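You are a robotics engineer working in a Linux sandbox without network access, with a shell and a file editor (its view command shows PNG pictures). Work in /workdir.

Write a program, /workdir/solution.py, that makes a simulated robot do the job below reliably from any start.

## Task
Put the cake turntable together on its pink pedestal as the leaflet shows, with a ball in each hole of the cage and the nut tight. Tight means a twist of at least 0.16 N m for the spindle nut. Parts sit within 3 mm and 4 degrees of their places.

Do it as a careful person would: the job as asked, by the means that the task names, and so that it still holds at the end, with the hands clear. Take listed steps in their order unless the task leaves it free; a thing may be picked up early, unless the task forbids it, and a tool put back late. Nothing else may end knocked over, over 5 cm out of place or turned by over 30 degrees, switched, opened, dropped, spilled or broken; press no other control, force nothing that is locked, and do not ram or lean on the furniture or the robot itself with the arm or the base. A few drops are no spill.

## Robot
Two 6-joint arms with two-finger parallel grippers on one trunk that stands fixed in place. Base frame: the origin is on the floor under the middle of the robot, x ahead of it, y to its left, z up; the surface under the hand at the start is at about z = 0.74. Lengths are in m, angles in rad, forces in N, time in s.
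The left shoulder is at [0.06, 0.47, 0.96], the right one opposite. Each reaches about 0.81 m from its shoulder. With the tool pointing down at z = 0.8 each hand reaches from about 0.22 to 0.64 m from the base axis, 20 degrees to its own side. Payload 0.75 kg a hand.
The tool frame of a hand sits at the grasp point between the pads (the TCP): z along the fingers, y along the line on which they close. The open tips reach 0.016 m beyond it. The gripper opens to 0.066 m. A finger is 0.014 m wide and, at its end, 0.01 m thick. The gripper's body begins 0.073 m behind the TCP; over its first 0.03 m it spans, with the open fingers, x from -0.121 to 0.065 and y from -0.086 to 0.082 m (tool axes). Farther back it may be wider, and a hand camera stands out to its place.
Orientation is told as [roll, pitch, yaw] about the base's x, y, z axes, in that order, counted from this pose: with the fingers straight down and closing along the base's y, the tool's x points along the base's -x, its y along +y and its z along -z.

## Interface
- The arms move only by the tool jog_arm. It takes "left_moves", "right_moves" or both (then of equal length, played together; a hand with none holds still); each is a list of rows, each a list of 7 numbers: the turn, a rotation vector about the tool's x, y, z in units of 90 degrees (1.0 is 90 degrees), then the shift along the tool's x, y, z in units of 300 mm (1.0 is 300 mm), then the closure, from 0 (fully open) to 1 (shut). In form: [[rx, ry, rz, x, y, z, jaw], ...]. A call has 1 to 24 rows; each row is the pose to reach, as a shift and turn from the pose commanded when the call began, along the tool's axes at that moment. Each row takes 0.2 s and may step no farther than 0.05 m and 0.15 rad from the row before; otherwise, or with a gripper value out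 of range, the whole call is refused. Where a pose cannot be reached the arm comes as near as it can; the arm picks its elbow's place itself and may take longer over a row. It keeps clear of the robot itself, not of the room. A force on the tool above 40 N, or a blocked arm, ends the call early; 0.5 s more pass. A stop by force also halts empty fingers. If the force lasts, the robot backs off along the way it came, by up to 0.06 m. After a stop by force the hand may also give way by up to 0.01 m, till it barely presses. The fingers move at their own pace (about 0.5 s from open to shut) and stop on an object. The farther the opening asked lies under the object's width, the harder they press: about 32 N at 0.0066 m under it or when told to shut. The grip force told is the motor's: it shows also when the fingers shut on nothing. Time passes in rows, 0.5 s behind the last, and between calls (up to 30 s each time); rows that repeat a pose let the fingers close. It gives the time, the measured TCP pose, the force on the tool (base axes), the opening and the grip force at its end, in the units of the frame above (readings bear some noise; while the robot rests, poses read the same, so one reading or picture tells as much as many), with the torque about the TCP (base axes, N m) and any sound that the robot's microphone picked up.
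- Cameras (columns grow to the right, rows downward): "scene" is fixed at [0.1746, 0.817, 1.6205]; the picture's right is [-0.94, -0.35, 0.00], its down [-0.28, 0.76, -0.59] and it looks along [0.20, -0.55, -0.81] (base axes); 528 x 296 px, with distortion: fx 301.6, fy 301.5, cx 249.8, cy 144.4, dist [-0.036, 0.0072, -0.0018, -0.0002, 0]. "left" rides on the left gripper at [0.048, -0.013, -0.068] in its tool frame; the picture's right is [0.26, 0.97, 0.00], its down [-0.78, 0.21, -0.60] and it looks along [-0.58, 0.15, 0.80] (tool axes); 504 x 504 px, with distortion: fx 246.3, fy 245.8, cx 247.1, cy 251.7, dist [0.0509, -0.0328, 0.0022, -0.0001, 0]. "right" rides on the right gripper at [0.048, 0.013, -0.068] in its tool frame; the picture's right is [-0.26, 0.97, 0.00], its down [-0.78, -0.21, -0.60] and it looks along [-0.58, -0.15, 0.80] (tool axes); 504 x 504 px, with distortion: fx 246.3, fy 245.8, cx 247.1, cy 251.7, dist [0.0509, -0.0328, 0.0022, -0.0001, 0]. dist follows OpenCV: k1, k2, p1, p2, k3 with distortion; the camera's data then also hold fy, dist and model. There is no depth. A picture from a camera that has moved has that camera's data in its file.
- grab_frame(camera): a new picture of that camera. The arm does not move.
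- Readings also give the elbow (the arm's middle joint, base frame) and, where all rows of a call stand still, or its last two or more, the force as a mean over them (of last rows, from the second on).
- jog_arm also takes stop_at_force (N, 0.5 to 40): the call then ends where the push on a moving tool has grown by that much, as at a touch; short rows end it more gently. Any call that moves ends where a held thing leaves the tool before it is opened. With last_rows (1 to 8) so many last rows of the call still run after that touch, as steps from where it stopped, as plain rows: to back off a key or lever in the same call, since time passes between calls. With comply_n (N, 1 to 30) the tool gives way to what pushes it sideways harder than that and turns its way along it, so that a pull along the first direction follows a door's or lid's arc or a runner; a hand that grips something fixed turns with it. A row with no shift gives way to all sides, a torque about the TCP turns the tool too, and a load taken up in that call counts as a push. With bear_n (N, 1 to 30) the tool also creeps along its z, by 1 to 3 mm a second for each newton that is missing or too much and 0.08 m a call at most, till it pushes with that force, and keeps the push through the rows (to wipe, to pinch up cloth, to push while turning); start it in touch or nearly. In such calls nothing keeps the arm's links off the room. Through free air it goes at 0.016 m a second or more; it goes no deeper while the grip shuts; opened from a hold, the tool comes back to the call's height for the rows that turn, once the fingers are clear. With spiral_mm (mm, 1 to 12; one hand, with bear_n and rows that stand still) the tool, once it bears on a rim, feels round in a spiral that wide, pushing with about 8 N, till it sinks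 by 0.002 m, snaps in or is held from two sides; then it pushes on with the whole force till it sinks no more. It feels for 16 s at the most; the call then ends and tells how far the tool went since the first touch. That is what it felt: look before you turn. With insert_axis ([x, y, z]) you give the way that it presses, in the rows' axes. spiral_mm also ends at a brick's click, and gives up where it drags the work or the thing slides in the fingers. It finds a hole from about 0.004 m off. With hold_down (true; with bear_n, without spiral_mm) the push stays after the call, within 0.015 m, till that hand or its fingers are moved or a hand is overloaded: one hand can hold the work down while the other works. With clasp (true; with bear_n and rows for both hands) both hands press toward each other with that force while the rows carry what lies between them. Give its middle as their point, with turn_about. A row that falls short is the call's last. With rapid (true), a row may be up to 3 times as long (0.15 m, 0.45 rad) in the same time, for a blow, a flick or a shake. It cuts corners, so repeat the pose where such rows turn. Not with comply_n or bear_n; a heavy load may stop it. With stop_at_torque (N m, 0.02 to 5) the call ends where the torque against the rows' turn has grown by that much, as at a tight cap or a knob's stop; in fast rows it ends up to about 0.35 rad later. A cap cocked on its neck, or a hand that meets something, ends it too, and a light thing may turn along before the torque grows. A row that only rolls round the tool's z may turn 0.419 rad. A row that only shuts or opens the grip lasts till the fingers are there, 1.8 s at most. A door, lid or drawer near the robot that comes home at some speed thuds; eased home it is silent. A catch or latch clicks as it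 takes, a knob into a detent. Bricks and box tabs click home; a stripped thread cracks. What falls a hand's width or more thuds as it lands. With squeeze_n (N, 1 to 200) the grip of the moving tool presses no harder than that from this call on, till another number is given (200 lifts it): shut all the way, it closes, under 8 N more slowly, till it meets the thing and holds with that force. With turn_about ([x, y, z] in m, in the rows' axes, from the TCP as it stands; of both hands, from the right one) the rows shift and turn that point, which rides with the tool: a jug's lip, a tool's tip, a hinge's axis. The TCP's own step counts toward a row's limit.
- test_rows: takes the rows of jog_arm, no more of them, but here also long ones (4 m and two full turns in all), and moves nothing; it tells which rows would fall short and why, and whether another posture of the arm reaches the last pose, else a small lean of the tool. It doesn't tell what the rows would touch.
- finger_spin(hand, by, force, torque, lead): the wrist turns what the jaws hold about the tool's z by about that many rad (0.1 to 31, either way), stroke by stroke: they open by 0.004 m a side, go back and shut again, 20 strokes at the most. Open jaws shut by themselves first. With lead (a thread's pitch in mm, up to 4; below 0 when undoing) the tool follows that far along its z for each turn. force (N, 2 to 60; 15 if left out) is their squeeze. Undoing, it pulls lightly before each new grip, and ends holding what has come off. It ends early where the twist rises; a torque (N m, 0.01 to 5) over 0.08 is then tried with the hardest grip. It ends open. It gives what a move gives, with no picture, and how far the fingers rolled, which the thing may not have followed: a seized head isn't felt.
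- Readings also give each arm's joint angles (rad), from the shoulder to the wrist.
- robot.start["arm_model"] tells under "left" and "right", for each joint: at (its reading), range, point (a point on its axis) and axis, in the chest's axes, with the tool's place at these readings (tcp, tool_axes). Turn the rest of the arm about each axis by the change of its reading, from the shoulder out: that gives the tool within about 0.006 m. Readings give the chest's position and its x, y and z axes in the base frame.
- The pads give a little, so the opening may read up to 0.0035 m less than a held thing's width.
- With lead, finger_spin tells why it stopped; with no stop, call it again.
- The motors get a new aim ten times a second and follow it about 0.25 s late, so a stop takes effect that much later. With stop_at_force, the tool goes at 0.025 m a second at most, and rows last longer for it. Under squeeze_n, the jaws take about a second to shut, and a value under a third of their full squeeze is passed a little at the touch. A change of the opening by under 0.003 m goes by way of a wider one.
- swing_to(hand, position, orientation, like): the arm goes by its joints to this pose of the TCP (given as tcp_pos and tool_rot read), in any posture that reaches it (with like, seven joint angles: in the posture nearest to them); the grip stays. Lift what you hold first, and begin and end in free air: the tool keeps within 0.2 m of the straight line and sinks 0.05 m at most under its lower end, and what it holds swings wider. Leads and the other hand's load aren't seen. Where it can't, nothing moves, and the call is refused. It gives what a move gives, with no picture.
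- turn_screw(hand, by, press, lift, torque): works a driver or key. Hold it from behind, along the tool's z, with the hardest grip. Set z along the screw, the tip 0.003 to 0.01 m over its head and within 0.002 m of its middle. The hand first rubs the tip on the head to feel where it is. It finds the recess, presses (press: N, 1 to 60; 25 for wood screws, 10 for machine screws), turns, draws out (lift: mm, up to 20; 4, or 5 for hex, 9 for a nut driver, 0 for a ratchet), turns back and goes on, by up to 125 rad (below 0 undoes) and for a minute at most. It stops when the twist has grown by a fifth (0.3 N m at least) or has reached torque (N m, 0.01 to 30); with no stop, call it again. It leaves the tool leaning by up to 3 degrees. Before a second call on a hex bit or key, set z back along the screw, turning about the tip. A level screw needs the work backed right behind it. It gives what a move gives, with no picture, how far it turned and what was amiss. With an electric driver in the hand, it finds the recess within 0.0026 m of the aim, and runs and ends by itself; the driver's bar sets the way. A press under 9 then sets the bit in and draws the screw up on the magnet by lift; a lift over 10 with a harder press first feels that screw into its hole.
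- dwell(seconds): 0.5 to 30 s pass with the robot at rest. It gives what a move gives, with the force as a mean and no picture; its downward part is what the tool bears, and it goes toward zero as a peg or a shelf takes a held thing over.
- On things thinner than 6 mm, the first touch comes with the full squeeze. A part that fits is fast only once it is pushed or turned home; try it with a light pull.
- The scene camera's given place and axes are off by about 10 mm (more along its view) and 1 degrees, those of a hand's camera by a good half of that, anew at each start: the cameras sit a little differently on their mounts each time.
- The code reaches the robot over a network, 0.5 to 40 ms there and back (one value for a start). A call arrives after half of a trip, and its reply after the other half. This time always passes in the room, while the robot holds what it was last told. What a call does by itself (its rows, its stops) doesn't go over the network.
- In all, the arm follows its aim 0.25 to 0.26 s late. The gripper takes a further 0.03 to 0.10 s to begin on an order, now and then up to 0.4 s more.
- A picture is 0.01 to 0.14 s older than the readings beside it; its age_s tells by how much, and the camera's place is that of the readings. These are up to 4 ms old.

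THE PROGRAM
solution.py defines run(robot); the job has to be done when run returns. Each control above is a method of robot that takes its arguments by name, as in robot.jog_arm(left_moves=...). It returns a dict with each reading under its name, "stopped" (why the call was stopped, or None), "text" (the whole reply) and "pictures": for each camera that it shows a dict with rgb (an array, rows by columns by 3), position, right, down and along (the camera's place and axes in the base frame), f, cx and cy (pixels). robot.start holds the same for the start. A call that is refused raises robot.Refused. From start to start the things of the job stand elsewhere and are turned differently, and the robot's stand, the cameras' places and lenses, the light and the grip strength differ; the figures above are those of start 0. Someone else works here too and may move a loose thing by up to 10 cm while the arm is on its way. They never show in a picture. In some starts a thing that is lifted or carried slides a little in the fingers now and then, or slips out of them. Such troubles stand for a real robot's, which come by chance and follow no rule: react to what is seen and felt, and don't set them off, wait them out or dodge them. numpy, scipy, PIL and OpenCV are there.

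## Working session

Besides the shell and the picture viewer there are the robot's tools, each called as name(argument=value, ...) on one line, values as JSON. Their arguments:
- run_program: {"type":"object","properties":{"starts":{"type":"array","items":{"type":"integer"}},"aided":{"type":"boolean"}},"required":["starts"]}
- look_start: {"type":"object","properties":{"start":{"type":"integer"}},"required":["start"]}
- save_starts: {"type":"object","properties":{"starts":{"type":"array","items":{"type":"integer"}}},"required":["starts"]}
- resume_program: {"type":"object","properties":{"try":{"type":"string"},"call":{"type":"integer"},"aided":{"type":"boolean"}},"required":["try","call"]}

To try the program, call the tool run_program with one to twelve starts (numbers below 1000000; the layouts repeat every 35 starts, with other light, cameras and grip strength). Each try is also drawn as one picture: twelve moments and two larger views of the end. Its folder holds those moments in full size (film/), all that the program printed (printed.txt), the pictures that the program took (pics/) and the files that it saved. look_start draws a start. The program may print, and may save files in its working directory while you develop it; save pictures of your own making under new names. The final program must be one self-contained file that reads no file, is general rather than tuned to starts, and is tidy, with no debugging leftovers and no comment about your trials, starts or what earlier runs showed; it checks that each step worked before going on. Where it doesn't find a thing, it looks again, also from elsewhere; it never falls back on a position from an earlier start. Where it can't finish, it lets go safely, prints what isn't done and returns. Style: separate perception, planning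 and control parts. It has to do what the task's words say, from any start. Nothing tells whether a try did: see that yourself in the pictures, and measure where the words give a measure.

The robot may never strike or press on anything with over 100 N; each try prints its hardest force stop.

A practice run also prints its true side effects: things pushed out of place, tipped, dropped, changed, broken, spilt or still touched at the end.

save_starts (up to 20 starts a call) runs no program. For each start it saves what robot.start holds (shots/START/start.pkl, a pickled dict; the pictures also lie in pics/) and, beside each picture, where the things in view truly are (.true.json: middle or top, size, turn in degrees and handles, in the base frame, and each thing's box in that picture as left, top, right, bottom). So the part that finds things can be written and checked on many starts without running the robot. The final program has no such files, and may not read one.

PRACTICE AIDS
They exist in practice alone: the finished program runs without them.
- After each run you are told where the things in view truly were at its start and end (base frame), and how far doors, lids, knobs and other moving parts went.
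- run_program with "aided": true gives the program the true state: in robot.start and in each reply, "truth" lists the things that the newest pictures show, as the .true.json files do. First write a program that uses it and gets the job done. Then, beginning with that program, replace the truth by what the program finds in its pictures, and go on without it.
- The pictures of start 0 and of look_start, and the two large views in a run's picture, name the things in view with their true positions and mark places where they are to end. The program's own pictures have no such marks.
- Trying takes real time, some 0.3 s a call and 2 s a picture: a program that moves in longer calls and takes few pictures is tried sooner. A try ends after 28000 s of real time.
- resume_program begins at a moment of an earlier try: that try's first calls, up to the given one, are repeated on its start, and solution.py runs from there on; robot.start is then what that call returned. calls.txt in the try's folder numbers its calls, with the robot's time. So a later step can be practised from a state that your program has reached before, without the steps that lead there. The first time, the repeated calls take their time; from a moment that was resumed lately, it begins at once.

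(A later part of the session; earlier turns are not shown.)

run_program(starts=[900,907,908,909,911,912,913,914,915,916,917,918], aided=true)

```text
start 900: the program ran to its end; ended at 1335 s after 787 calls; force stops 0; side effects: none; picture: runs/054_start900/film.png
truly, at the start (base frame, m): turntable pedestal middle [0.489, 0.229, 0.794], turned 69.0 degrees; brass bush middle [0.304, 0.216, 0.761], turned -88.0 degrees; ball cage middle [0.38, -0.007, 0.753], turned -90.0 degrees; steel ball middle [0.355, -0.18, 0.753], turned -120.0 degrees; steel ball middle [0.526, -0.1, 0.753], turned -48.0 degrees; steel ball middle [0.505, -0.271, 0.749], turned 114.0 degrees; steel ball middle [0.582, -0.108, 0.753], turned -41.0 degrees; steel ball middle [0.565, -0.188, 0.753], turned 127.0 degrees; steel ball middle [0.525, -0.177, 0.753], turned 161.0 degrees; bearing disc middle [0.54, -0.008, 0.754], turned -90.0 degrees; turntable platter middle [0.501, 0.524, 0.789], turned -92.0 degrees; spindle nut middle [0.296, 0.294, 0.746], turned 25.0 degrees; bearing tray middle [0.459, -0.063, 0.746], turned -90.0 degrees
truly, at the end (base frame, m): turntable pedestal middle [0.49, 0.229, 0.794], turned 69.0 degrees; turntable platter middle [0.492, 0.228, 0.839], turned -71.0 degrees; platter tray middle [0.454, 0.526, 0.772], turned -92.0 degrees
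[89] DROP cage 0.12. [403] DROP disc 0.06. [723] DROP platter 0.10. ok 14

start 907: the program ran to its end; ended at 1184 s after 724 calls; force stops 0; side effects: none; picture: runs/054_start907/film.png
truly, at the start (base frame, m): turntable pedestal middle [0.487, 0.266, 0.794], turned -8.0 degrees; brass bush middle [0.313, 0.352, 0.761], turned -105.0 degrees; ball cage middle [0.38, 0.06, 0.753], turned -90.0 degrees; steel ball middle [0.286, 0.186, 0.749], turned 26.0 degrees; steel ball middle [0.516, -0.114, 0.753], turned 142.0 degrees; steel ball middle [0.272, -0.149, 0.749], turned -31.0 degrees; steel ball middle [0.433, -0.192, 0.749], turned 115.0 degrees; steel ball middle [0.587, -0.113, 0.753], turned -23.0 degrees; steel ball middle [0.362, -0.115, 0.753], turned 141.0 degrees; bearing disc middle [0.55, 0.068, 0.754], turned 164.0 degrees; turntable platter middle [0.379, 0.684, 0.763], turned -29.0 degrees; spindle nut middle [0.316, 0.244, 0.746], turned -69.0 degrees; bearing tray middle [0.46, 0.005, 0.746], turned -90.0 degrees; turntable leaflet middle [0.742, 0.31, 0.873], turned -90.0 degrees; platter tray middle [0.46, 0.615, 0.772], turned -90.0 degrees
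truly, at the end (base frame, m): turntable pedestal middle [0.487, 0.266, 0.794], turned -8.0 degrees; ball cage middle [0.487, 0.266, 0.804], turned 10.0 degrees; steel ball middle [0.458, 0.302, 0.804], turned -8.0 degrees; bearing disc middle [0.487, 0.266, 0.824], turned -164.0 degrees; turntable platter middle [0.385, 0.456, 0.77], turned 59.0 degrees; spindle nut middle [0.487, 0.266, 0.844], turned 102.0 degrees; platter tray middle [0.46, 0.615, 0.772], turned -90.0 degrees
[89] DROP cage 0.10. [358] DROP disc 0.13. [679] DROP platter 0.15. [681] the left arm stopped short (stopped in row 24 (left hand): th [712] the platter lies upside down. [714] the platter lies upside down. [716] the platter lies upside down. [718] the platter lies upside down. [720] the platter lies upside down. [722] the platter lies upside down. FAILED 14 the platter

start 908: the program ran to its end; ended at 1045 s after 533 calls; force stops 0; side effects: none; picture: runs/054_start908/film.png
truly, at the start (base frame, m): turntable pedestal middle [0.474, 0.146, 0.794], turned 175.0 degrees; brass bush middle [0.328, 0.499, 0.765], turned 29.0 degrees; ball cage middle [0.38, -0.09, 0.753], turned -90.0 degrees; steel ball middle [0.585, -0.257, 0.753], turned -109.0 degrees; steel ball middle [0.441, -0.21, 0.753], turned -106.0 degrees; steel ball middle [0.395, 0.018, 0.749], turned -164.0 degrees; steel ball middle [0.494, -0.353, 0.749], turned 40.0 degrees; steel ball middle [0.278, -0.046, 0.749], turned -65.0 degrees; steel ball middle [0.475, 0.005, 0.749], turned 169.0 degrees; bearing disc middle [0.54, -0.09, 0.754], turned -90.0 degrees; turntable platter middle [0.49, 0.493, 0.789], turned -92.0 degrees; spindle nut middle [0.55, 0.296, 0.746], turned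 -32.0 degrees; bearing tray middle [0.46, -0.145, 0.746], turned -90.0 degrees; turntable leaflet middle [0.742, 0.16, 0.873], turned -90.0 degrees
truly, at the end (base frame, m): turntable pedestal middle [0.474, 0.146, 0.794], turned 175.0 degrees; brass bush middle [0.475, 0.146, 0.816], turned -20.0 degrees; ball cage middle [0.475, 0.145, 0.804], turned 20.0 degrees; steel ball middle [0.431, 0.13, 0.804], turned -56.0 degrees; steel ball middle [0.44, 0.175, 0.804], turned -3.0 degrees; steel ball middle [0.467, 0.1, 0.804], turned 165.0 degrees; steel ball middle [0.484, 0.192, 0.804], turned -91.0 degrees; steel ball middle [0.519, 0.162, 0.804], turned 179.0 degrees; bearing disc middle [0.54, -0.09, 0.754], turned -90.0 degrees; turntable platter middle [0.49, 0.493, 0.789], turned -92.0 degrees; spindle nut middle [0.55, 0.296, 0.746], turned -32.0 degrees; platter tray middle [0.445, 0.495, 0.772], turned -92.0 degrees; bearing tray middle [0.46, -0.145, 0.746], turned -90.0 degrees
[96] DROP cage 0.04. [156] the ball is not where it was. [353] the ball is not where it was. [383] the ball is not where it was. [413] the ball is not where it was. [441] no ball can be found. [463] the ball is not where it was. [490] no ball can be found. [512] there is no room to set the platter aside. [532] no ball can be found. FAILED 9 ball 6

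start 909: the program ran to its end; ended at 1127 s after 705 calls; force stops 0; side effects: none; picture: runs/054_start909/film.png
truly, at the start (base frame, m): turntable pedestal middle [0.485, 0.306, 0.794], turned 6.0 degrees; brass bush middle [0.429, 0.488, 0.765], turned -125.0 degrees; ball cage middle [0.38, 0.06, 0.753], turned -90.0 degrees; steel ball middle [0.315, -0.062, 0.753], turned -35.0 degrees; steel ball middle [0.614, 0.217, 0.749], turned 38.0 degrees; steel ball middle [0.367, 0.163, 0.749], turned 91.0 degrees; steel ball middle [0.398, -0.178, 0.749], turned 174.0 degrees; steel ball middle [0.42, -0.09, 0.754], turned -52.0 degrees; steel ball middle [0.277, -0.102, 0.749], turned -176.0 degrees; bearing disc middle [0.54, 0.06, 0.754], turned -90.0 degrees; turntable platter middle [0.394, 0.687, 0.763], turned -108.0 degrees; spindle nut middle [0.296, 0.239, 0.746], turned -178.0 degrees; bearing tray middle [0.46, 0.005, 0.746], turned -90.0 degrees
truly, at the end (base frame, m): turntable pedestal middle [0.485, 0.305, 0.794], turned 6.0 degrees; turntable platter middle [0.486, 0.304, 0.839], turned -131.0 degrees; platter tray middle [0.452, 0.599, 0.772], turned -93.0 degrees
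[86] DROP cage 0.13. [316] DROP disc 0.06. [633] DROP platter 0.17. [660] the platter is not where it was. ok 14

start 911: the program ran to its end; ended at 1220 s after 728 calls; force stops 2, the hardest at 55 N; side effects: none; picture: runs/054_start911/film.png
truly, at the start (base frame, m): turntable pedestal middle [0.395, 0.276, 0.794], turned 76.0 degrees; brass bush middle [0.537, 0.22, 0.761], turned 43.0 degrees; ball cage middle [0.4, 0.007, 0.753], turned 93.0 degrees; steel ball middle [0.475, 0.136, 0.749], turned 46.0 degrees; steel ball middle [0.274, 0.131, 0.749], turned 54.0 degrees; steel ball middle [0.367, -0.084, 0.753], turned 73.0 degrees; steel ball middle [0.473, -0.238, 0.749], turned 59.0 degrees; steel ball middle [0.312, -0.247, 0.749], turned -1.0 degrees; steel ball middle [0.574, 0.144, 0.749], turned -110.0 degrees; bearing disc middle [0.563, -0.014, 0.754], turned 6.0 degrees; turntable platter middle [0.49, 0.56, 0.789], turned -90.0 degrees; spindle nut middle [0.305, 0.444, 0.75], turned 151.0 degrees; bearing tray middle [0.46, -0.045, 0.746], turned -90.0 degrees
truly, at the end (base frame, m): turntable pedestal middle [0.396, 0.275, 0.794], turned 76.0 degrees; turntable platter middle [0.396, 0.275, 0.839], turned -130.0 degrees; platter tray middle [0.447, 0.566, 0.772], turned -90.0 degrees
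[87] DROP cage 0.04. [318] DROP disc 0.11. [357] the left arm stopped short (stopped in row 1 (left hand): the [383] the left arm stopped short (stopped in row 1 (left hand): the [667] DROP platter 0.12. [684] the platter had to be pushed clear. ok 14

start 912: the program ran to its end; ended at 1159 s after 703 calls; force stops 0; side effects: none; picture: runs/054_start912/film.png
truly, at the start (base frame, m): turntable pedestal middle [0.463, 0.338, 0.794], turned -103.0 degrees; brass bush middle [0.285, 0.387, 0.761], turned -7.0 degrees; ball cage middle [0.38, 0.06, 0.753], turned -90.0 degrees; steel ball middle [0.423, -0.177, 0.749], turned -124.0 degrees; steel ball middle [0.491, 0.185, 0.749], turned 6.0 degrees; steel ball middle [0.262, 0.062, 0.749], turned -57.0 degrees; steel ball middle [0.302, -0.178, 0.749], turned 4.0 degrees; steel ball middle [0.462, -0.198, 0.749], turned -99.0 degrees; steel ball middle [0.426, 0.201, 0.749], turned 5.0 degrees; bearing disc middle [0.54, 0.06, 0.754], turned -90.0 degrees; turntable platter middle [0.417, 0.724, 0.763], turned -107.0 degrees; spindle nut middle [0.318, 0.203, 0.746], turned 29.0 degrees; bearing tray middle [0.46, 0.005, 0.746], turned -90.0 degrees
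truly, at the end (base frame, m): turntable pedestal middle [0.464, 0.338, 0.794], turned -103.0 degrees; ball cage middle [0.464, 0.338, 0.804], turned 40.0 degrees; turntable platter middle [0.465, 0.337, 0.839], turned 1.0 degrees; platter tray middle [0.455, 0.626, 0.772], turned -89.0 degrees
[84] DROP cage 0.07. [121] the ball is not where it was. [314] DROP disc 0.08. [622] DROP platter 0.09. [624] the left arm stopped short (stopped in row 10 (left hand): th [646] the left arm stopped short (row 15 (row 15: joint 5 at its en [654] the platter is not where it was. ok 14

start 913: the program ran to its end; ended at 1188 s after 711 calls; force stops 0; side effects: none; picture: runs/054_start913/film.png
truly, at the start (base frame, m): turntable pedestal middle [0.498, 0.299, 0.794], turned 38.0 degrees; brass bush middle [0.347, 0.577, 0.765], turned 57.0 degrees; ball cage middle [0.43, 0.06, 0.753], turned -90.0 degrees; steel ball middle [0.37, -0.052, 0.753], turned 165.0 degrees; steel ball middle [0.315, -0.009, 0.749], turned 59.0 degrees; steel ball middle [0.49, -0.097, 0.753], turned 126.0 degrees; steel ball middle [0.414, -0.174, 0.749], turned -170.0 degrees; steel ball middle [0.312, 0.047, 0.749], turned -60.0 degrees; steel ball middle [0.601, -0.119, 0.753], turned 104.0 degrees; bearing disc middle [0.59, 0.06, 0.754], turned -90.0 degrees; turntable platter middle [0.54, 0.631, 0.789], turned -94.0 degrees; spindle nut middle [0.573, 0.454, 0.746], turned 148.0 degrees; bearing tray middle [0.51, 0.005, 0.746], turned -90.0 degrees
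truly, at the end (base frame, m): turntable pedestal middle [0.499, 0.298, 0.794], turned 38.0 degrees; ball cage middle [0.499, 0.298, 0.804], turned 1.0 degrees; turntable platter middle [0.499, 0.299, 0.839], turned -90.0 degrees; platter tray middle [0.492, 0.634, 0.772], turned -94.0 degrees
[86] DROP cage 0.15. [353] DROP disc 0.08. [667] DROP platter 0.08. ok 14

start 914: the program ran to its end; ended at 1361 s after 798 calls; force stops 0; side effects: none; picture: runs/054_start914/film.png
truly, at the start (base frame, m): turntable pedestal middle [0.346, 0.298, 0.794], turned 158.0 degrees; brass bush middle [0.51, 0.305, 0.761], turned -46.0 degrees; ball cage middle [0.359, 0.006, 0.753], turned -16.0 degrees; steel ball middle [0.498, -0.233, 0.749], turned -92.0 degrees; steel ball middle [0.276, -0.125, 0.749], turned 179.0 degrees; steel ball middle [0.319, -0.142, 0.753], turned 78.0 degrees; steel ball middle [0.383, 0.154, 0.749], turned 108.0 degrees; steel ball middle [0.537, -0.235, 0.749], turned -90.0 degrees; steel ball middle [0.352, -0.248, 0.749], turned -50.0 degrees; bearing disc middle [0.538, -0.022, 0.754], turned -170.0 degrees; turntable platter middle [0.498, 0.573, 0.789], turned -90.0 degrees; spindle nut middle [0.599, 0.287, 0.746], turned 160.0 degrees; bearing tray middle [0.46, -0.045, 0.746], turned -90.0 degrees; platter tray middle [0.453, 0.572, 0.772], turned -90.0 degrees; turntable leaflet middle [0.748, 0.294, 0.873], turned -90.0 degrees
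truly, at the end (base frame, m): turntable pedestal middle [0.348, 0.298, 0.794], turned 158.0 degrees; ball cage middle [0.347, 0.298, 0.804], turned 44.0 degrees; turntable platter middle [0.346, 0.297, 0.87], turned 70.0 degrees; platter tray middle [0.452, 0.574, 0.772], turned -90.0 degrees
[85] DROP cage 0.08. [127] the ball is not where it was. [389] DROP disc 0.07. [704] the left arm stopped short (row 4 (row 4: joint 5 at its end  [719] the platter is not down on the disc. [731] the platter is not where it was. ok 14

start 915: the program ran to its end; ended at 1187 s after 724 calls; force stops 0; side effects: none; picture: runs/054_start915/film.png
truly, at the start (base frame, m): turntable pedestal middle [0.514, 0.181, 0.794], turned -129.0 degrees; brass bush middle [0.344, 0.315, 0.761], turned 25.0 degrees; ball cage middle [0.38, -0.09, 0.753], turned -90.0 degrees; steel ball middle [0.436, -0.217, 0.753], turned 74.0 degrees; steel ball middle [0.339, 0.094, 0.749], turned -161.0 degrees; steel ball middle [0.28, -0.104, 0.749], turned 68.0 degrees; steel ball middle [0.295, 0.101, 0.749], turned -84.0 degrees; steel ball middle [0.386, -0.34, 0.749], turned 25.0 degrees; steel ball middle [0.278, -0.238, 0.749], turned -76.0 degrees; bearing disc middle [0.54, -0.09, 0.754], turned -90.0 degrees; turntable platter middle [0.505, 0.465, 0.789], turned -90.0 degrees; spindle nut middle [0.354, 0.54, 0.75], turned 124.0 degrees; bearing tray middle [0.46, -0.145, 0.746], turned -90.0 degrees; platter tray middle [0.46, 0.465, 0.772], turned -90.0 degrees; turntable leaflet middle [0.75, 0.213, 0.873], turned -90.0 degrees
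truly, at the end (base frame, m): turntable pedestal middle [0.515, 0.18, 0.794], turned -129.0 degrees; turntable platter middle [0.515, 0.181, 0.839], turned -122.0 degrees; platter tray middle [0.449, 0.471, 0.772], turned -90.0 degrees; bearing tray middle [0.46, -0.145, 0.746], turned -90.0 degrees
[85] DROP cage 0.08. [201] the ball is not where it was. [355] DROP disc 0.10. [678] DROP platter 0.15. ok 14

start 916: the program ran to its end; ended at 1446 s after 831 calls; force stops 1, the hardest at 40 N; side effects: none; picture: runs/054_start916/film.png
truly, at the start (base frame, m): turntable pedestal middle [0.472, 0.157, 0.794], turned -6.0 degrees; brass bush middle [0.34, 0.356, 0.765], turned -68.0 degrees; ball cage middle [0.426, -0.128, 0.753], turned 83.0 degrees; steel ball middle [0.51, -0.014, 0.749], turned -22.0 degrees; steel ball middle [0.391, -0.32, 0.753], turned 97.0 degrees; steel ball middle [0.594, 0.124, 0.749], turned -146.0 degrees; steel ball middle [0.468, -0.385, 0.749], turned 68.0 degrees; steel ball middle [0.306, -0.014, 0.749], turned 119.0 degrees; steel ball middle [0.429, 0.031, 0.749], turned -41.0 degrees; bearing disc middle [0.59, -0.14, 0.754], turned -90.0 degrees; turntable platter middle [0.536, 0.428, 0.789], turned -88.0 degrees; spindle nut middle [0.388, 0.39, 0.75], turned 161.0 degrees; platter tray middle [0.491, 0.426, 0.772], turned -88.0 degrees; bearing tray middle [0.51, -0.195, 0.746], turned -90.0 degrees; turntable leaflet middle [0.792, 0.11, 0.873], turned -90.0 degrees
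truly, at the end (base frame, m): turntable pedestal middle [0.472, 0.156, 0.794], turned -7.0 degrees; ball cage middle [0.472, 0.156, 0.804], turned -10.0 degrees; bearing disc middle [0.472, 0.155, 0.824], turned 63.0 degrees; turntable platter middle [0.463, 0.227, 0.839], turned 144.0 degrees; spindle nut middle [0.472, 0.156, 0.844], turned -68.0 degrees; platter tray middle [0.489, 0.43, 0.772], turned -88.0 degrees; bearing tray middle [0.51, -0.195, 0.746], turned -90.0 degrees
[86] DROP cage 0.13. [364] DROP disc 0.04. [697] DROP platter 0.16. [700] the left arm stopped short (stopped in row 3 (left hand): the [730] no platter can be found. [750] no platter can be found. [770] no platter can be found. [790] no platter can be found. [810] no platter can be found. [830] no platter can be found. FAILED 14 the platter

start 917: the program ran to its end; ended at 1259 s after 741 calls; force stops 0; side effects: none; picture: runs/054_start917/film.png
truly, at the start (base frame, m): turntable pedestal middle [0.446, 0.099, 0.794], turned 173.0 degrees; brass bush middle [0.593, 0.147, 0.761], turned -79.0 degrees; ball cage middle [0.43, -0.14, 0.753], turned -90.0 degrees; steel ball middle [0.513, -0.285, 0.753], turned 42.0 degrees; steel ball middle [0.374, -0.381, 0.749], turned -136.0 degrees; steel ball middle [0.304, -0.173, 0.749], turned -154.0 degrees; steel ball middle [0.316, -0.073, 0.749], turned 37.0 degrees; steel ball middle [0.619, 0.083, 0.749], turned 36.0 degrees; steel ball middle [0.586, 0.0, 0.749], turned -83.0 degrees; bearing disc middle [0.59, -0.14, 0.754], turned -90.0 degrees; turntable platter middle [0.411, 0.505, 0.763], turned 164.0 degrees; spindle nut middle [0.314, 0.39, 0.746], turned 47.0 degrees; bearing tray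 middle [0.51, -0.195, 0.746], turned -90.0 degrees; platter tray middle [0.505, 0.421, 0.772], turned -92.0 degrees
truly, at the end (base frame, m): turntable pedestal middle [0.447, 0.098, 0.794], turned 173.0 degrees; ball cage middle [0.447, 0.098, 0.804], turned -30.0 degrees; turntable platter middle [0.448, 0.096, 0.839], turned 179.0 degrees; platter tray middle [0.505, 0.421, 0.772], turned -92.0 degrees; bearing tray middle [0.51, -0.196, 0.746], turned -90.0 degrees
[92] DROP cage 0.06. [367] DROP disc 0.08. [692] DROP platter 0.18. [693] the left arm stopped short (stopped in row 15 (left hand): th [695] the left arm stopped short (stopped in row 20 (left hand): th ok 14

start 918: the program ran to its end; ended at 1582 s after 870 calls; force stops 1, the hardest at 50 N; side effects: tt platter on the floor; picture: runs/054_start918/film.png
truly, at the start (base frame, m): turntable pedestal middle [0.367, 0.169, 0.794], turned 81.0 degrees; brass bush middle [0.551, 0.24, 0.761], turned 107.0 degrees; ball cage middle [0.315, -0.087, 0.753], turned 149.0 degrees; steel ball middle [0.431, -0.326, 0.749], turned 45.0 degrees; steel ball middle [0.29, -0.216, 0.753], turned 45.0 degrees; steel ball middle [0.559, 0.097, 0.749], turned 5.0 degrees; steel ball middle [0.46, -0.2, 0.753], turned -50.0 degrees; steel ball middle [0.367, -0.215, 0.753], turned -145.0 degrees; steel ball middle [0.541, -0.265, 0.753], turned -144.0 degrees; bearing disc middle [0.49, -0.09, 0.754], turned -90.0 degrees; turntable platter middle [0.455, 0.465, 0.789], turned -90.0 degrees; spindle nut middle [0.277, 0.532, 0.75], turned 145.0 degrees; bearing tray middle [0.41, -0.145, 0.746], turned -90.0 degrees; turntable leaflet middle [0.692, 0.16, 0.873], turned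 -90.0 degrees; platter tray middle [0.41, 0.465, 0.772], turned -90.0 degrees
truly, at the end (base frame, m): turntable pedestal middle [0.367, 0.168, 0.794], turned 81.0 degrees; ball cage middle [0.367, 0.168, 0.804], turned -130.0 degrees; bearing disc middle [0.368, 0.168, 0.824], turned -53.0 degrees; spindle nut middle [0.367, 0.168, 0.844], turned -118.0 degrees; platter tray middle [0.407, 0.469, 0.772], turned -90.0 degrees; bearing tray middle [0.42, -0.149, 0.746], turned -91.0 degrees
[85] DROP cage 0.08. [98] the cage is not where it was. [356] the disc is not where it was. [397] DROP disc 0.14. [706] DROP platter 0.12. [707] the left arm stopped short (stopped in row 12 (left hand): th [762] the platter is not where it was. [789] no platter can be found. [809] no platter can be found. [829] no platter can be found. [849] no platter can be found. [869] no platter can be found. FAILED 14 the platter
```

```bash
cd /workdir; sed -n '/STEP 14/,$p' runs/054_start914/dev.txt | grep -v 'fit turntable' | cut -c1-175 | head -120
```

```text
686 STEP 14 the platter
688   l move [489.0, 575.8, 978.1] lean 0.00 miss [-1.3, -0.4, -2.7] w 44.4 
689   fit platter [489.6, 576.1, 769.0] moved [0.6, 0.3, -0.1] tilt [9.5, -1.0] 0.86 49
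692   l move [372.1, 645.9, 861.8] lean 1.32 miss [1.2, 1.8, -2.9] w 65.9 
693   l move [372.1, 645.9, 841.8] lean 1.32 miss [1.0, 1.8, -2.7] w 65.9 
694   l move [372.1, 645.9, 831.8] lean 1.32 miss [0.0, 0.1, -2.2] w 65.9 
695   fit platter's side [489.1, 574.8, 768.0] moved [-0.5, -1.3, -1.0] tilt [-5.5, 2.9] 0.872 253
696   l move [384.6, 636.5, 826.2] lean 1.32 miss [-0.7, -0.2, 0.8] w 65.9 
697   l move [422.4, 612.9, 814.8] lean 1.32 miss [0.1, -1.4, 0.0] w 65.9 
698   l jaw 0 w 14.2 33.2 
699   l move [418.6, 615.2, 850.3] lean 1.76 miss [-0.4, -1.3, -1.6] w 13.7 
700   held platter [6.4, -52.5, 69.0] [16.4, 981.2, 192.5] at [486.2, 578.6, 809.5] [19.3, 15.3]
701   l move [419.2, 610.1, 913.2] lean 1.76 miss [-0.3, -0.6, -3.7] w 13.7 
702   l move [419.5, 540.6, 913.2] lean 1.76 miss [0.6, -0.2, -1.9] w 13.7 
703   l jaw 0.066 w 65.7 0.8 
704 !! Trouble: the left arm stopped short (row 4 (row 4: joint 5 at its end (1 is at the shoulder); short by 0.006 m and 0.017 rad)).
706   l move [331.9, 377.0, 913.2] lean 1.76 miss [2.1, 0.1, -1.1] w 65.4 
707   held platter NONE
708   l move [331.7, 380.5, 902.1] lean 1.76 miss [0.2, -0.5, -0.8] w 65.4 
709   l move [331.7, 380.5, 896.1] lean 1.76 miss [0.6, -0.2, -0.5] w 65.4 
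710   held platter NONE
711   l move [332.3, 382.0, 887.4] lean 1.76 miss [-0.9, -0.2, -1.0] w 65.4 
712   l move [332.3, 382.0, 879.4] lean 1.76 miss [0.1, 0.2, 0.1] w 65.4 
713   l move [332.3, 382.0, 875.4] lean 1.76 miss [-0.9, -0.3, -1.3] w 65.4 
714   held platter NONE
715   l move [331.3, 381.8, 867.8] lean 1.76 miss [0.7, 0.2, 0.1] w 65.4 
716   l move [331.3, 381.8, 861.8] lean 1.76 miss [-0.2, 0.0, 0.5] w 65.4 
717   l move [331.3, 381.5, 857.3] lean 1.75 miss [1.2, 0.5, 0.5] w 65.5 
718   held platter NONE
719   l move [331.4, 380.4, 850.9] lean 1.60 miss [1.5, -2.9, 8.2] w 64.4 
719 !! Trouble: the platter is not down on the disc.
720   l move [331.4, 380.4, 890.9] lean 1.60 miss [0.4, -0.2, 0.6] w 65.4 
723   l move [418.6, 615.2, 850.3] lean 1.76 miss [0.4, -0.6, -1.2] w 65.4 
725   l move [422.4, 612.9, 814.8] lean 1.32 miss [-0.8, 0.3, -0.6] w 65.4 
726   l jaw 0.066 w 65.4 0.2 
727   l move [371.4, 644.7, 830.1] lean 1.32 miss [-0.7, -0.5, -0.3] w 65.4 
730   l move [489.6, 576.1, 978.0] lean 0.00 miss [1.5, 1.1, 1.2] w 65.4 
731   fit platter [490.3, 572.1, 767.1] moved [0.7, -4.1, -1.9] tilt [10.6, 13.3] 0.141 9
731 !! Trouble: the platter is not where it was.
732   l move [472.1, 601.0, 947.3] lean 0.18 miss [0.8, 0.3, 1.4] w 65.4 
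734   l move [489.6, 576.1, 950.0] lean 0.00 miss [-0.7, -0.4, -0.2] w 65.4 
736   l move [485.7, 545.9, 947.3] lean 0.18 miss [0.9, 0.1, 1.2] w 65.4 
739   l move [380.0, 600.0, 980.0] lean 0.10 miss [-1.5, -1.6, 2.7] w 65.4 
741   l move [550.0, 520.0, 980.0] lean 0.00 miss [-1.5, -2.5, 1.0] w 65.4 
743   l move [380.0, 350.0, 980.0] lean 0.15 miss [-1.0, -0.7, 2.5] w 65.4 
745   l move [530.0, 250.0, 980.0] lean 0.10 miss [-0.8, 1.1, 1.1] w 65.4 
747   l move [380.0, 100.0, 980.0] lean 0.10 miss [-0.7, 0.9, 0.5] w 65.4 
749   r move [380.0, -280.0, 980.0] lean 0.15 miss [0.3, -1.1, 0.3] w 57.9 
751   r move [550.0, -280.0, 980.0] lean 0.00 miss [0.1, -0.5, 1.4] w 57.9 
753   l move [320.0, 500.0, 970.0] lean 0.00 miss [-0.7, 0.0, 0.1] w 65.4 
754   r move [500.0, -100.0, 980.0] lean 0.20 miss [1.3, 0.3, 1.1] w 57.9 
756   r move [360.0, -60.0, 980.0] lean 0.10 miss [-1.5, -1.3, -1.4] w 57.9 
758   l move [500.6, 346.1, 952.1] lean 0.00 miss [0.9, -0.9, 1.4] w 65.4 
759   fit platter [500.8, 346.1, 742.9] moved [0.2, -0.1, -0.2] tilt [246.3, 4.6] 1.0 69
762   l move [435.4, 452.1, 855.1] lean 1.13 miss [-0.2, -0.1, -1.0] w 65.4 
763   l move [435.4, 452.1, 835.1] lean 1.13 miss [-0.3, 0.1, -1.4] w 65.4 
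764   l move [435.4, 452.1, 825.1] lean 1.13 miss [0.6, 0.6, -1.3] w 65.4 
765   fit platter's side [502.0, 348.2, 743.7] moved [1.1, 2.1, 0.7] tilt [228.4, 9.4] 0.628 174
766   l move [443.4, 442.1, 817.6] lean 1.13 miss [0.3, 1.2, -0.3] w 65.4 
767   l move [462.8, 411.7, 800.7] lean 1.13 miss [-1.1, 0.3, 0.1] w 65.4 
768   l jaw 0 w 13.4 33.1 
769   l move [462.8, 411.7, 860.7] lean 1.13 miss [-2.0, 0.5, -2.8] w 13.4 
770   held platter [4.1, -32.0, 92.3] [4.4, 1000.0, -6.0] at [494.4, 351.5, 789.3] [416.7, -224.4]
771   l move [442.2, 419.3, 906.2] lean 1.56 miss [-2.1, -0.5, -2.0] w 13.4 
772   l move [332.9, 395.3, 906.2] lean 1.56 miss [-0.1, 0.0, -1.2] w 13.4 
773   held platter [4.1, -31.5, 92.4] [5.0, 999.9, -10.4] at [339.7, 304.2, 872.8] [4.2, 4.3]
774   l move [333.5, 394.1, 895.9] lean 1.56 miss [-0.2, -0.7, -3.3] w 13.4 
775   l move [333.5, 394.1, 889.9] lean 1.56 miss [0.9, 0.2, -1.5] w 13.5 
776   held platter [4.1, -31.6, 92.4] [4.9, 999.9, -10.1] at [340.9, 302.8, 855.1] [-4.1, -5.0]
777   l move [333.4, 393.7, 881.7] lean 1.56 miss [-0.2, 0.1, -0.8] w 13.5 
778   l move [333.4, 393.7, 873.7] lean 1.56 miss [-0.1, 0.2, 1.3] w 13.5 
779   l move [333.4, 393.7, 869.7] lean 1.56 miss [-0.5, -0.3, -0.9] w 13.5 
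780   held platter [4.1, -32.3, 92.2] [5.1, 1000.0, -3.5] at [339.5, 302.7, 834.9] [0.3, -12.3]
781   l move [332.9, 395.6, 881.8] lean 1.57 miss [-0.4, -0.1, 2.3] w 13.5 
782   l move [332.9, 395.6, 873.8] lean 1.57 miss [-0.2, 0.2, -0.7] w 13.5 
783   l move [332.9, 395.6, 869.8] lean 1.57 miss [0.6, 0.8, -1.2] w 13.5 
784   held platter [3.5, -32.3, 92.5] [4.0, 1000.0, -2.0] at [340.0, 304.9, 835.5] [-6.8, -3.5]
785   l move [333.8, 394.8, 861.9] lean 1.57 miss [-0.5, -0.6, 0.0] w 13.5 
786   l move [333.8, 394.8, 855.9] lean 1.57 miss [-0.2, -0.5, 1.2] w 13.5 
787   l move [333.8, 394.8, 850.2] lean 1.57 miss [0.5, -0.2, 1.8] w 13.4 
788   held platter [3.7, -28.9, 93.2] [3.7, 999.4, -33.6] at [340.6, 301.8, 823.6] [-3.9, 39.6]
789   l move [333.6, 393.8, 850.8] lean 1.60 miss [0.7, 0.2, 1.5] w 13.4 
790   l jaw 0.038 w 37.5 0.1 
791   l move [331.9, 442.8, 850.8] lean 1.60 miss [0.8, -1.5, 4.0] w 37.5 
792   l move [331.9, 442.8, 910.8] lean 1.60 miss [0.5, 0.4, 1.6] w 37.5 
795   l move [340.6, 301.8, 1026.7] lean 0.00 miss [-0.0, 0.1, 2.1] w 37.5 
796   fit platter [338.8, 299.0, 825.9] moved [-1.8, -2.7, 8.3] tilt [-3.4, 5.3] 1.0 53
796 cpu 58.92
796 STEP 15
797   l move [320.0, 500.0, 970.0] lean 0.00 miss [0.2, 1.3, -1.2] w 37.5 
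798   r move [320.0, -500.0, 970.0] lean 0.00 miss [0.8, -0.9, -0.8] w 57.9 
```

```bash
cd /workdir; sed -n '/STEP 12/,/STEP 13/p' runs/054_start911/dev.txt | grep -v 'roll' | cut -c1-150 | head -56
```

```text
348 STEP 12 starting the nut
350   l move [305.9, 448.5, 817.2] lean 0.00 miss [-1.8, 0.8, -2.5] w 44.3 
351   fit nut [305.3, 447.6, 744.3] moved [-0.3, -0.2, 0.3] tilt [-0.5, 0.2] 0.708 34
352   l move [305.3, 447.6, 787.5] lean 0.00 miss [-0.9, 0.9, -1.2] w 44.3 
353   fit nut [305.4, 447.5, 744.4] moved [-0.3, -0.4, 0.1] tilt [-0.6, -2.5] 0.688 33
354   l move [305.4, 447.5, 770.9] lean 0.00 miss [-0.6, -1.5, -0.6] w 44.3 
355   l move [305.4, 447.5, 765.6] lean 0.00 miss [-0.3, -1.2, 2.5] w 44.8 
356   l move [305.4, 447.5, 765.1] lean 0.00 miss [-0.4, -1.2, 2.8] w 45.0 
357 !! Trouble: the left arm stopped short (stopped in row 1 (left hand): the force on the tool passed its limit at 55 N (the readings are from after 
358   l jaw 0.044 w 44.0 0.7 
359   l move [303.8, 446.9, 808.7] lean 0.00 miss [0.6, 0.1, 3.1] w 43.6 
361   l move [305.4, 447.5, 817.6] lean 0.00 miss [-1.0, 1.2, -1.3] w 43.6 
362   fit nut [299.3, 450.3, 744.4] moved [-0.6, 0.1, -0.0] tilt [-1.2, 0.3] 0.833 40
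363   l move [299.3, 450.3, 787.6] lean 0.00 miss [-1.1, -0.3, -1.3] w 43.6 
364   fit nut [299.2, 450.4, 744.3] moved [-0.6, 0.2, -0.1] tilt [-1.0, 0.3] 0.708 34
365   l move [299.2, 450.4, 770.9] lean 0.00 miss [-0.5, -0.2, -0.4] w 43.6 
366   l move [299.2, 450.4, 765.5] lean 0.00 miss [0.1, 0.6, 2.6] w 43.6 
367   l move [299.2, 450.4, 765.1] lean 0.00 miss [0.9, 0.8, 3.0] w 43.5 
368   l jaw 0 w 26.3 33.2 
369   l move [299.2, 450.4, 802.5] lean 0.00 miss [-0.3, 0.3, 0.7] w 26.3 
370   l move [341.0, 640.5, 802.8] lean 0.00 miss [-2.1, -0.3, -0.3] w 26.3 
371   fit nut [339.3, 641.3, 778.4] moved [0.9, 1.1, 0.1] tilt [16.1, -38.0] 0.73 27
371   held nut [-0.0, 0.6, 23.7] [8.2, -39.5, -999.2] at [339.3, 641.3, 778.4] [16.1, -38.0]
372   l move [340.1, 639.7, 779.7] lean 0.00 miss [-0.4, 0.9, -0.1] w 26.3 
373   l move [340.1, 639.7, 771.7] lean 0.00 miss [-1.1, 0.0, -1.6] w 26.3 
374   l move [340.1, 639.7, 766.7] lean 0.00 miss [-0.6, -0.8, 0.9] w 26.3 
375   l jaw 0.044 w 43.9 0.1 
376   l move [340.1, 639.7, 811.7] lean 0.00 miss [-0.3, 0.0, 0.8] w 43.9 
377   l move [340.0, 640.0, 817.2] lean 0.00 miss [-0.0, 0.5, 1.9] w 43.9 
378   fit nut [340.1, 639.3, 744.0] moved [-0.2, -0.2, 0.0] tilt [0.9, 1.1] 0.833 40
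379   l move [340.1, 639.3, 787.2] lean 0.00 miss [-1.4, -0.0, -0.1] w 43.9 
380   fit nut [340.1, 639.2, 743.7] moved [-0.2, -0.1, -0.4] tilt [-1.5, -0.7] 0.833 40
381   l move [340.1, 639.2, 770.2] lean 0.00 miss [-2.2, -1.0, -0.8] w 43.9 
382   l move [340.1, 639.2, 761.9] lean 0.00 miss [0.1, -0.4, -1.0] w 43.9 
383 !! Trouble: the left arm stopped short (stopped in row 1 (left hand): the force on the tool passed its limit at 40 N (the readings are from after 
384   l jaw 0.044 w 44.4 0.0 
385   l move [340.0, 637.9, 799.5] lean 0.00 miss [1.0, 1.8, 4.7] w 44.4 
387   l move [340.1, 639.2, 816.9] lean 0.00 miss [-1.7, -0.7, -0.8] w 44.4 
388   fit nut [340.3, 639.6, 743.9] moved [-0.2, -0.4, 0.3] tilt [0.8, 0.3] 0.792 38
389   l move [340.3, 639.6, 787.1] lean 0.00 miss [-0.6, -0.6, -0.8] w 44.4 
390   fit nut [340.2, 639.3, 744.1] moved [-0.1, -0.5, 0.2] tilt [-0.4, -0.4] 0.708 34
391   l move [340.2, 639.3, 770.6] lean 0.00 miss [-0.1, 0.5, -0.3] w 44.4 
392   l move [340.2, 639.3, 762.3] lean 0.00 miss [-2.0, -0.7, -1.5] w 44.4 
393   l move [340.2, 639.3, 778.3] lean 0.00 miss [-0.7, -0.5, 0.3] w 44.4 
394   l move [340.2, 639.3, 768.3] lean 0.00 miss [0.9, 0.2, 0.4] w 44.4 
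395   l move [340.2, 639.3, 762.3] lean 0.00 miss [-0.4, -0.6, 0.2] w 44.4 
396   l jaw 0 w 26.9 32.8 
397   l move [340.2, 639.3, 802.3] lean 0.00 miss [0.6, 1.2, 0.9] w 26.9 
399   l move [397.5, 279.9, 897.3] lean 0.00 miss [-0.9, -0.3, -0.4] w 26.9 
400   fit nut [396.6, 279.6, 878.5] moved [-0.1, -0.4, -0.3] tilt [-36.4, 28.9] 0.649 24
400   held nut [-0.0, 0.3, 18.0] [-47.9, 19.2, -998.7] at [396.6, 279.6, 878.5] [-36.4, 28.9]
400   fit turntable [397.6, 279.8, 740.7] moved [0.3, -0.3, 0.1] tilt [-3.3, 3.3] 0.901 64
401   l move [397.9, 280.1, 879.7] lean 0.00 miss [-0.7, -0.8, -1.0] w 26.9 
402   fit nut [397.7, 279.4, 860.5] moved [0.2, -0.2, 0.2] tilt [-54.5, 43.4] 0.595 22
402   held nut [0.2, 0.3, 17.9] [-64.0, 22.8, -997.7] at [397.7, 279.4, 860.5] [-54.5, 43.4]
402   fit turntable [397.4, 280.2, 740.7] moved [0.1, 0.0, 0.0] tilt [-1.1, 3.1] 0.947 54
```

```bash
cd /workdir; export OMP_NUM_THREADS=1 OPENBLAS_NUM_THREADS=1; awk '$1>=150 && $1<=165 || $1>=325 && $1<=356' runs/054_start908/dev.txt | grep -v 'fit turntable' | cut -c1-120; SZ=330 NC=4 PYTHONPATH=dev:$PYTHONPATH python3 dev/vf.py 054_start914:759 054_start914:773 054_start914:796 054_start908:156 054_start908:353 054_start908:383 054_start908:413 054_start908:99
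```

```text
150   r jaw 0.034 w 34.1 0.0 
151   r move [313.6, 34.7, 803.2] lean 0.00 miss [-0.5, -1.2, -2.1] w 34.1 
153   r move [320.0, -500.0, 970.0] lean 0.00 miss [-1.0, -0.9, 0.2] w 34.1 
155   l move [398.2, 23.3, 812.5] lean 0.00 miss [0.5, 0.7, 1.9] w 34.1 
156 !! Trouble: the ball is not where it was.
157   l move [398.2, 23.3, 852.5] lean 0.00 miss [-0.0, 1.5, -2.3] w 34.1 
158   l move [476.7, 152.3, 944.3] lean 0.00 miss [0.1, 0.1, 0.1] w 34.1 
159   fit holes [476.8, 152.3, 794.0] moved [0.1, 0.0, -0.3] tilt [-1.9, 2.4] 0.486 103
159   fit holes [476.8, 152.3, 794.0] moved [0.1, 0.0, -0.3] tilt [-1.9, 2.4] 0.491 104
159   fit holes [476.8, 152.3, 794.1] moved [0.0, -0.0, -0.2] tilt [-1.8, 0.0] 0.896 190
159   fit holes [476.8, 152.3, 794.1] moved [0.0, -0.0, -0.2] tilt [-1.8, 0.2] 0.896 190
159   fit holes [476.8, 152.3, 794.1] moved [0.0, -0.0, -0.2] tilt [-1.3, 0.3] 0.91 193
159   fit holes [476.8, 152.3, 794.0] moved [0.1, 0.0, -0.3] tilt [-1.9, 1.0] 0.483 102
159   fit holes [476.8, 152.3, 794.0] moved [0.0, 0.0, -0.3] tilt [-2.8, 1.5] 0.5 105
162   l move [398.1, 23.8, 950.0] lean 0.00 miss [0.8, 1.2, 1.9] w 34.1 
164   l move [368.9, 15.5, 947.3] lean 0.18 miss [0.5, 0.7, 0.4] w 34.1 
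325   fit ball [467.1, 107.4, 843.4] moved [-1.2, -0.3, 0.2] tilt [58.3, -56.0] 0.706 12
325   held ball [2.5, -1.0, 19.6] [-79.2, 1.5, -996.9] at [467.1, 107.4, 843.4] [58.3, -56.0]
325   fit holes [476.5, 152.2, 794.4] moved [0.1, -0.3, -0.5] tilt [-1.8, 2.4] 0.397 58
325   fit holes [476.5, 152.1, 794.3] moved [0.1, -0.3, -0.6] tilt [-1.8, -0.3] 0.434 62
325   fit holes [476.5, 152.2, 794.4] moved [-0.0, -0.2, -0.5] tilt [-3.0, 4.1] 0.532 74
325   fit holes [476.6, 152.1, 794.4] moved [0.1, -0.3, -0.5] tilt [-1.2, 1.4] 0.835 111
325   fit holes [476.7, 152.1, 794.6] moved [0.2, -0.4, -0.3] tilt [3.6, 2.7] 0.492 65
325   fit holes [476.6, 152.0, 794.4] moved [0.2, -0.4, -0.5] tilt [1.6, 0.1] 0.448 60
325   fit holes [476.6, 152.1, 794.4] moved [0.1, -0.3, -0.5] tilt [0.1, 2.0] 0.385 52
327   l move [470.6, 105.4, 825.2] lean 0.00 miss [0.2, 0.2, 1.3] w 17.2 
328   l move [470.6, 105.4, 820.2] lean 0.00 miss [-0.7, 0.4, -0.3] w 17.2 
329   l jaw 0.034 w 34.5 0.1 
330   l move [470.6, 105.4, 865.2] lean 0.00 miss [-0.3, 1.2, -1.7] w 34.5 
331   fit holes [476.3, 152.3, 794.4] moved [-0.3, 0.1, 0.0] tilt [-2.1, -1.5] 0.448 74
331   fit holes [476.3, 152.3, 794.4] moved [-0.3, 0.1, 0.1] tilt [-1.6, -0.6] 0.47 78
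331   fit holes [476.1, 152.5, 794.6] moved [-0.4, 0.4, 0.2] tilt [-3.7, 6.7] 0.551 87
331   fit holes [476.3, 152.4, 794.5] moved [-0.3, 0.2, 0.1] tilt [-2.2, 3.2] 0.773 116
331   fit holes [476.4, 152.3, 794.5] moved [-0.2, 0.1, 0.1] tilt [1.1, -0.9] 0.571 88
331   fit holes [476.3, 152.4, 794.4] moved [-0.3, 0.2, 0.1] tilt [-3.2, 1.0] 0.442 69
331   fit holes [476.3, 152.3, 794.4] moved [-0.2, 0.1, 0.1] tilt [-1.3, -1.4] 0.438 71
331 STEP 9 ball 6
333   l move [380.0, 600.0, 980.0] lean 0.10 miss [-1.2, 0.0, -0.3] w 34.5 
335   l move [550.0, 520.0, 980.0] lean 0.00 miss [-1.5, 0.7, -0.2] w 34.5 
337   l move [380.0, 350.0, 980.0] lean 0.15 miss [-0.8, 1.3, 2.1] w 34.5 
339   l move [530.0, 250.0, 980.0] lean 0.10 miss [-1.1, 1.1, 0.0] w 34.5 
341   l move [380.0, 100.0, 980.0] lean 0.10 miss [-0.5, 1.7, 0.7] w 34.5 
343   r move [380.0, -280.0, 980.0] lean 0.15 miss [-1.9, -1.8, -0.7] w 34.3 
345   r move [550.0, -280.0, 980.0] lean 0.00 miss [-2.1, -0.9, 1.3] w 34.3 
347   l move [320.0, 500.0, 970.0] lean 0.00 miss [-0.5, 0.4, -0.5] w 34.5 
348   r move [500.0, -100.0, 980.0] lean 0.20 miss [-1.9, -2.8, -0.1] w 34.3 
350   r move [360.0, -60.0, 980.0] lean 0.10 miss [-0.4, -1.2, -0.6] w 34.3 
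352   r move [255.2, -84.8, 812.5] lean 0.00 miss [0.8, -1.3, 0.0] w 34.3 
353 !! Trouble: the ball is not where it was.
354   r move [255.2, -84.8, 852.5] lean 0.00 miss [-0.2, -0.7, 0.8] w 34.3 
355   r move [224.4, -81.9, 947.3] lean 0.18 miss [0.3, -0.4, 1.3] w 34.3 Traceback (most recent call last):
  File "/workdir/dev/vf.py", line 29, in <module>
    a=a.split(':'); p=getpic(a[0],int(a[1])); w=float(a[2]) if len(a)>2 else 504; g=float(a[3]) if len(a)>3 else .8
                      ~~~~~~^^^^^^^^^^^^^^^^
  File "/workdir/dev/vf.py", line 20, in getpic
    O=pics(run); e=O[call]; h=e['hand']; s=-1 if h=='left' else 1
                   ~^^^^^^
KeyError: 99
```

View /workdir/view/a.png

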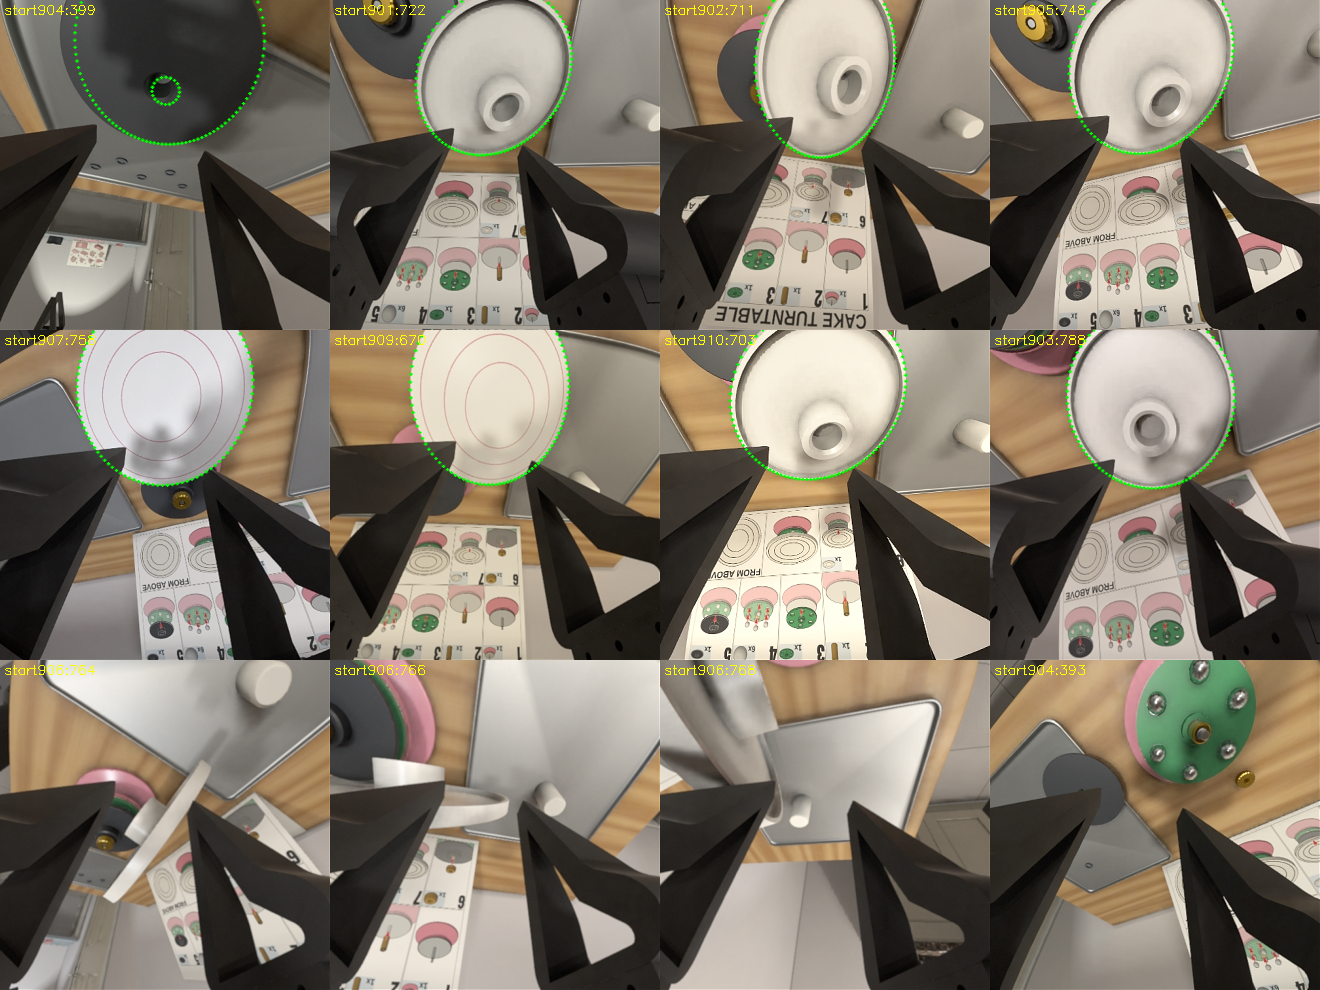

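```bash
cd /workdir; export OMP_NUM_THREADS=1 OPENBLAS_NUM_THREADS=1; SZ=330 NC=4 PYTHONPATH=dev:$PYTHONPATH python3 dev/vf.py 054_start914:759 054_start914:796 054_start908:156 054_start908:163 054_start908:340 054_start908:342 054_start908:351 054_start908:353 && echo done
```

```text
done
```

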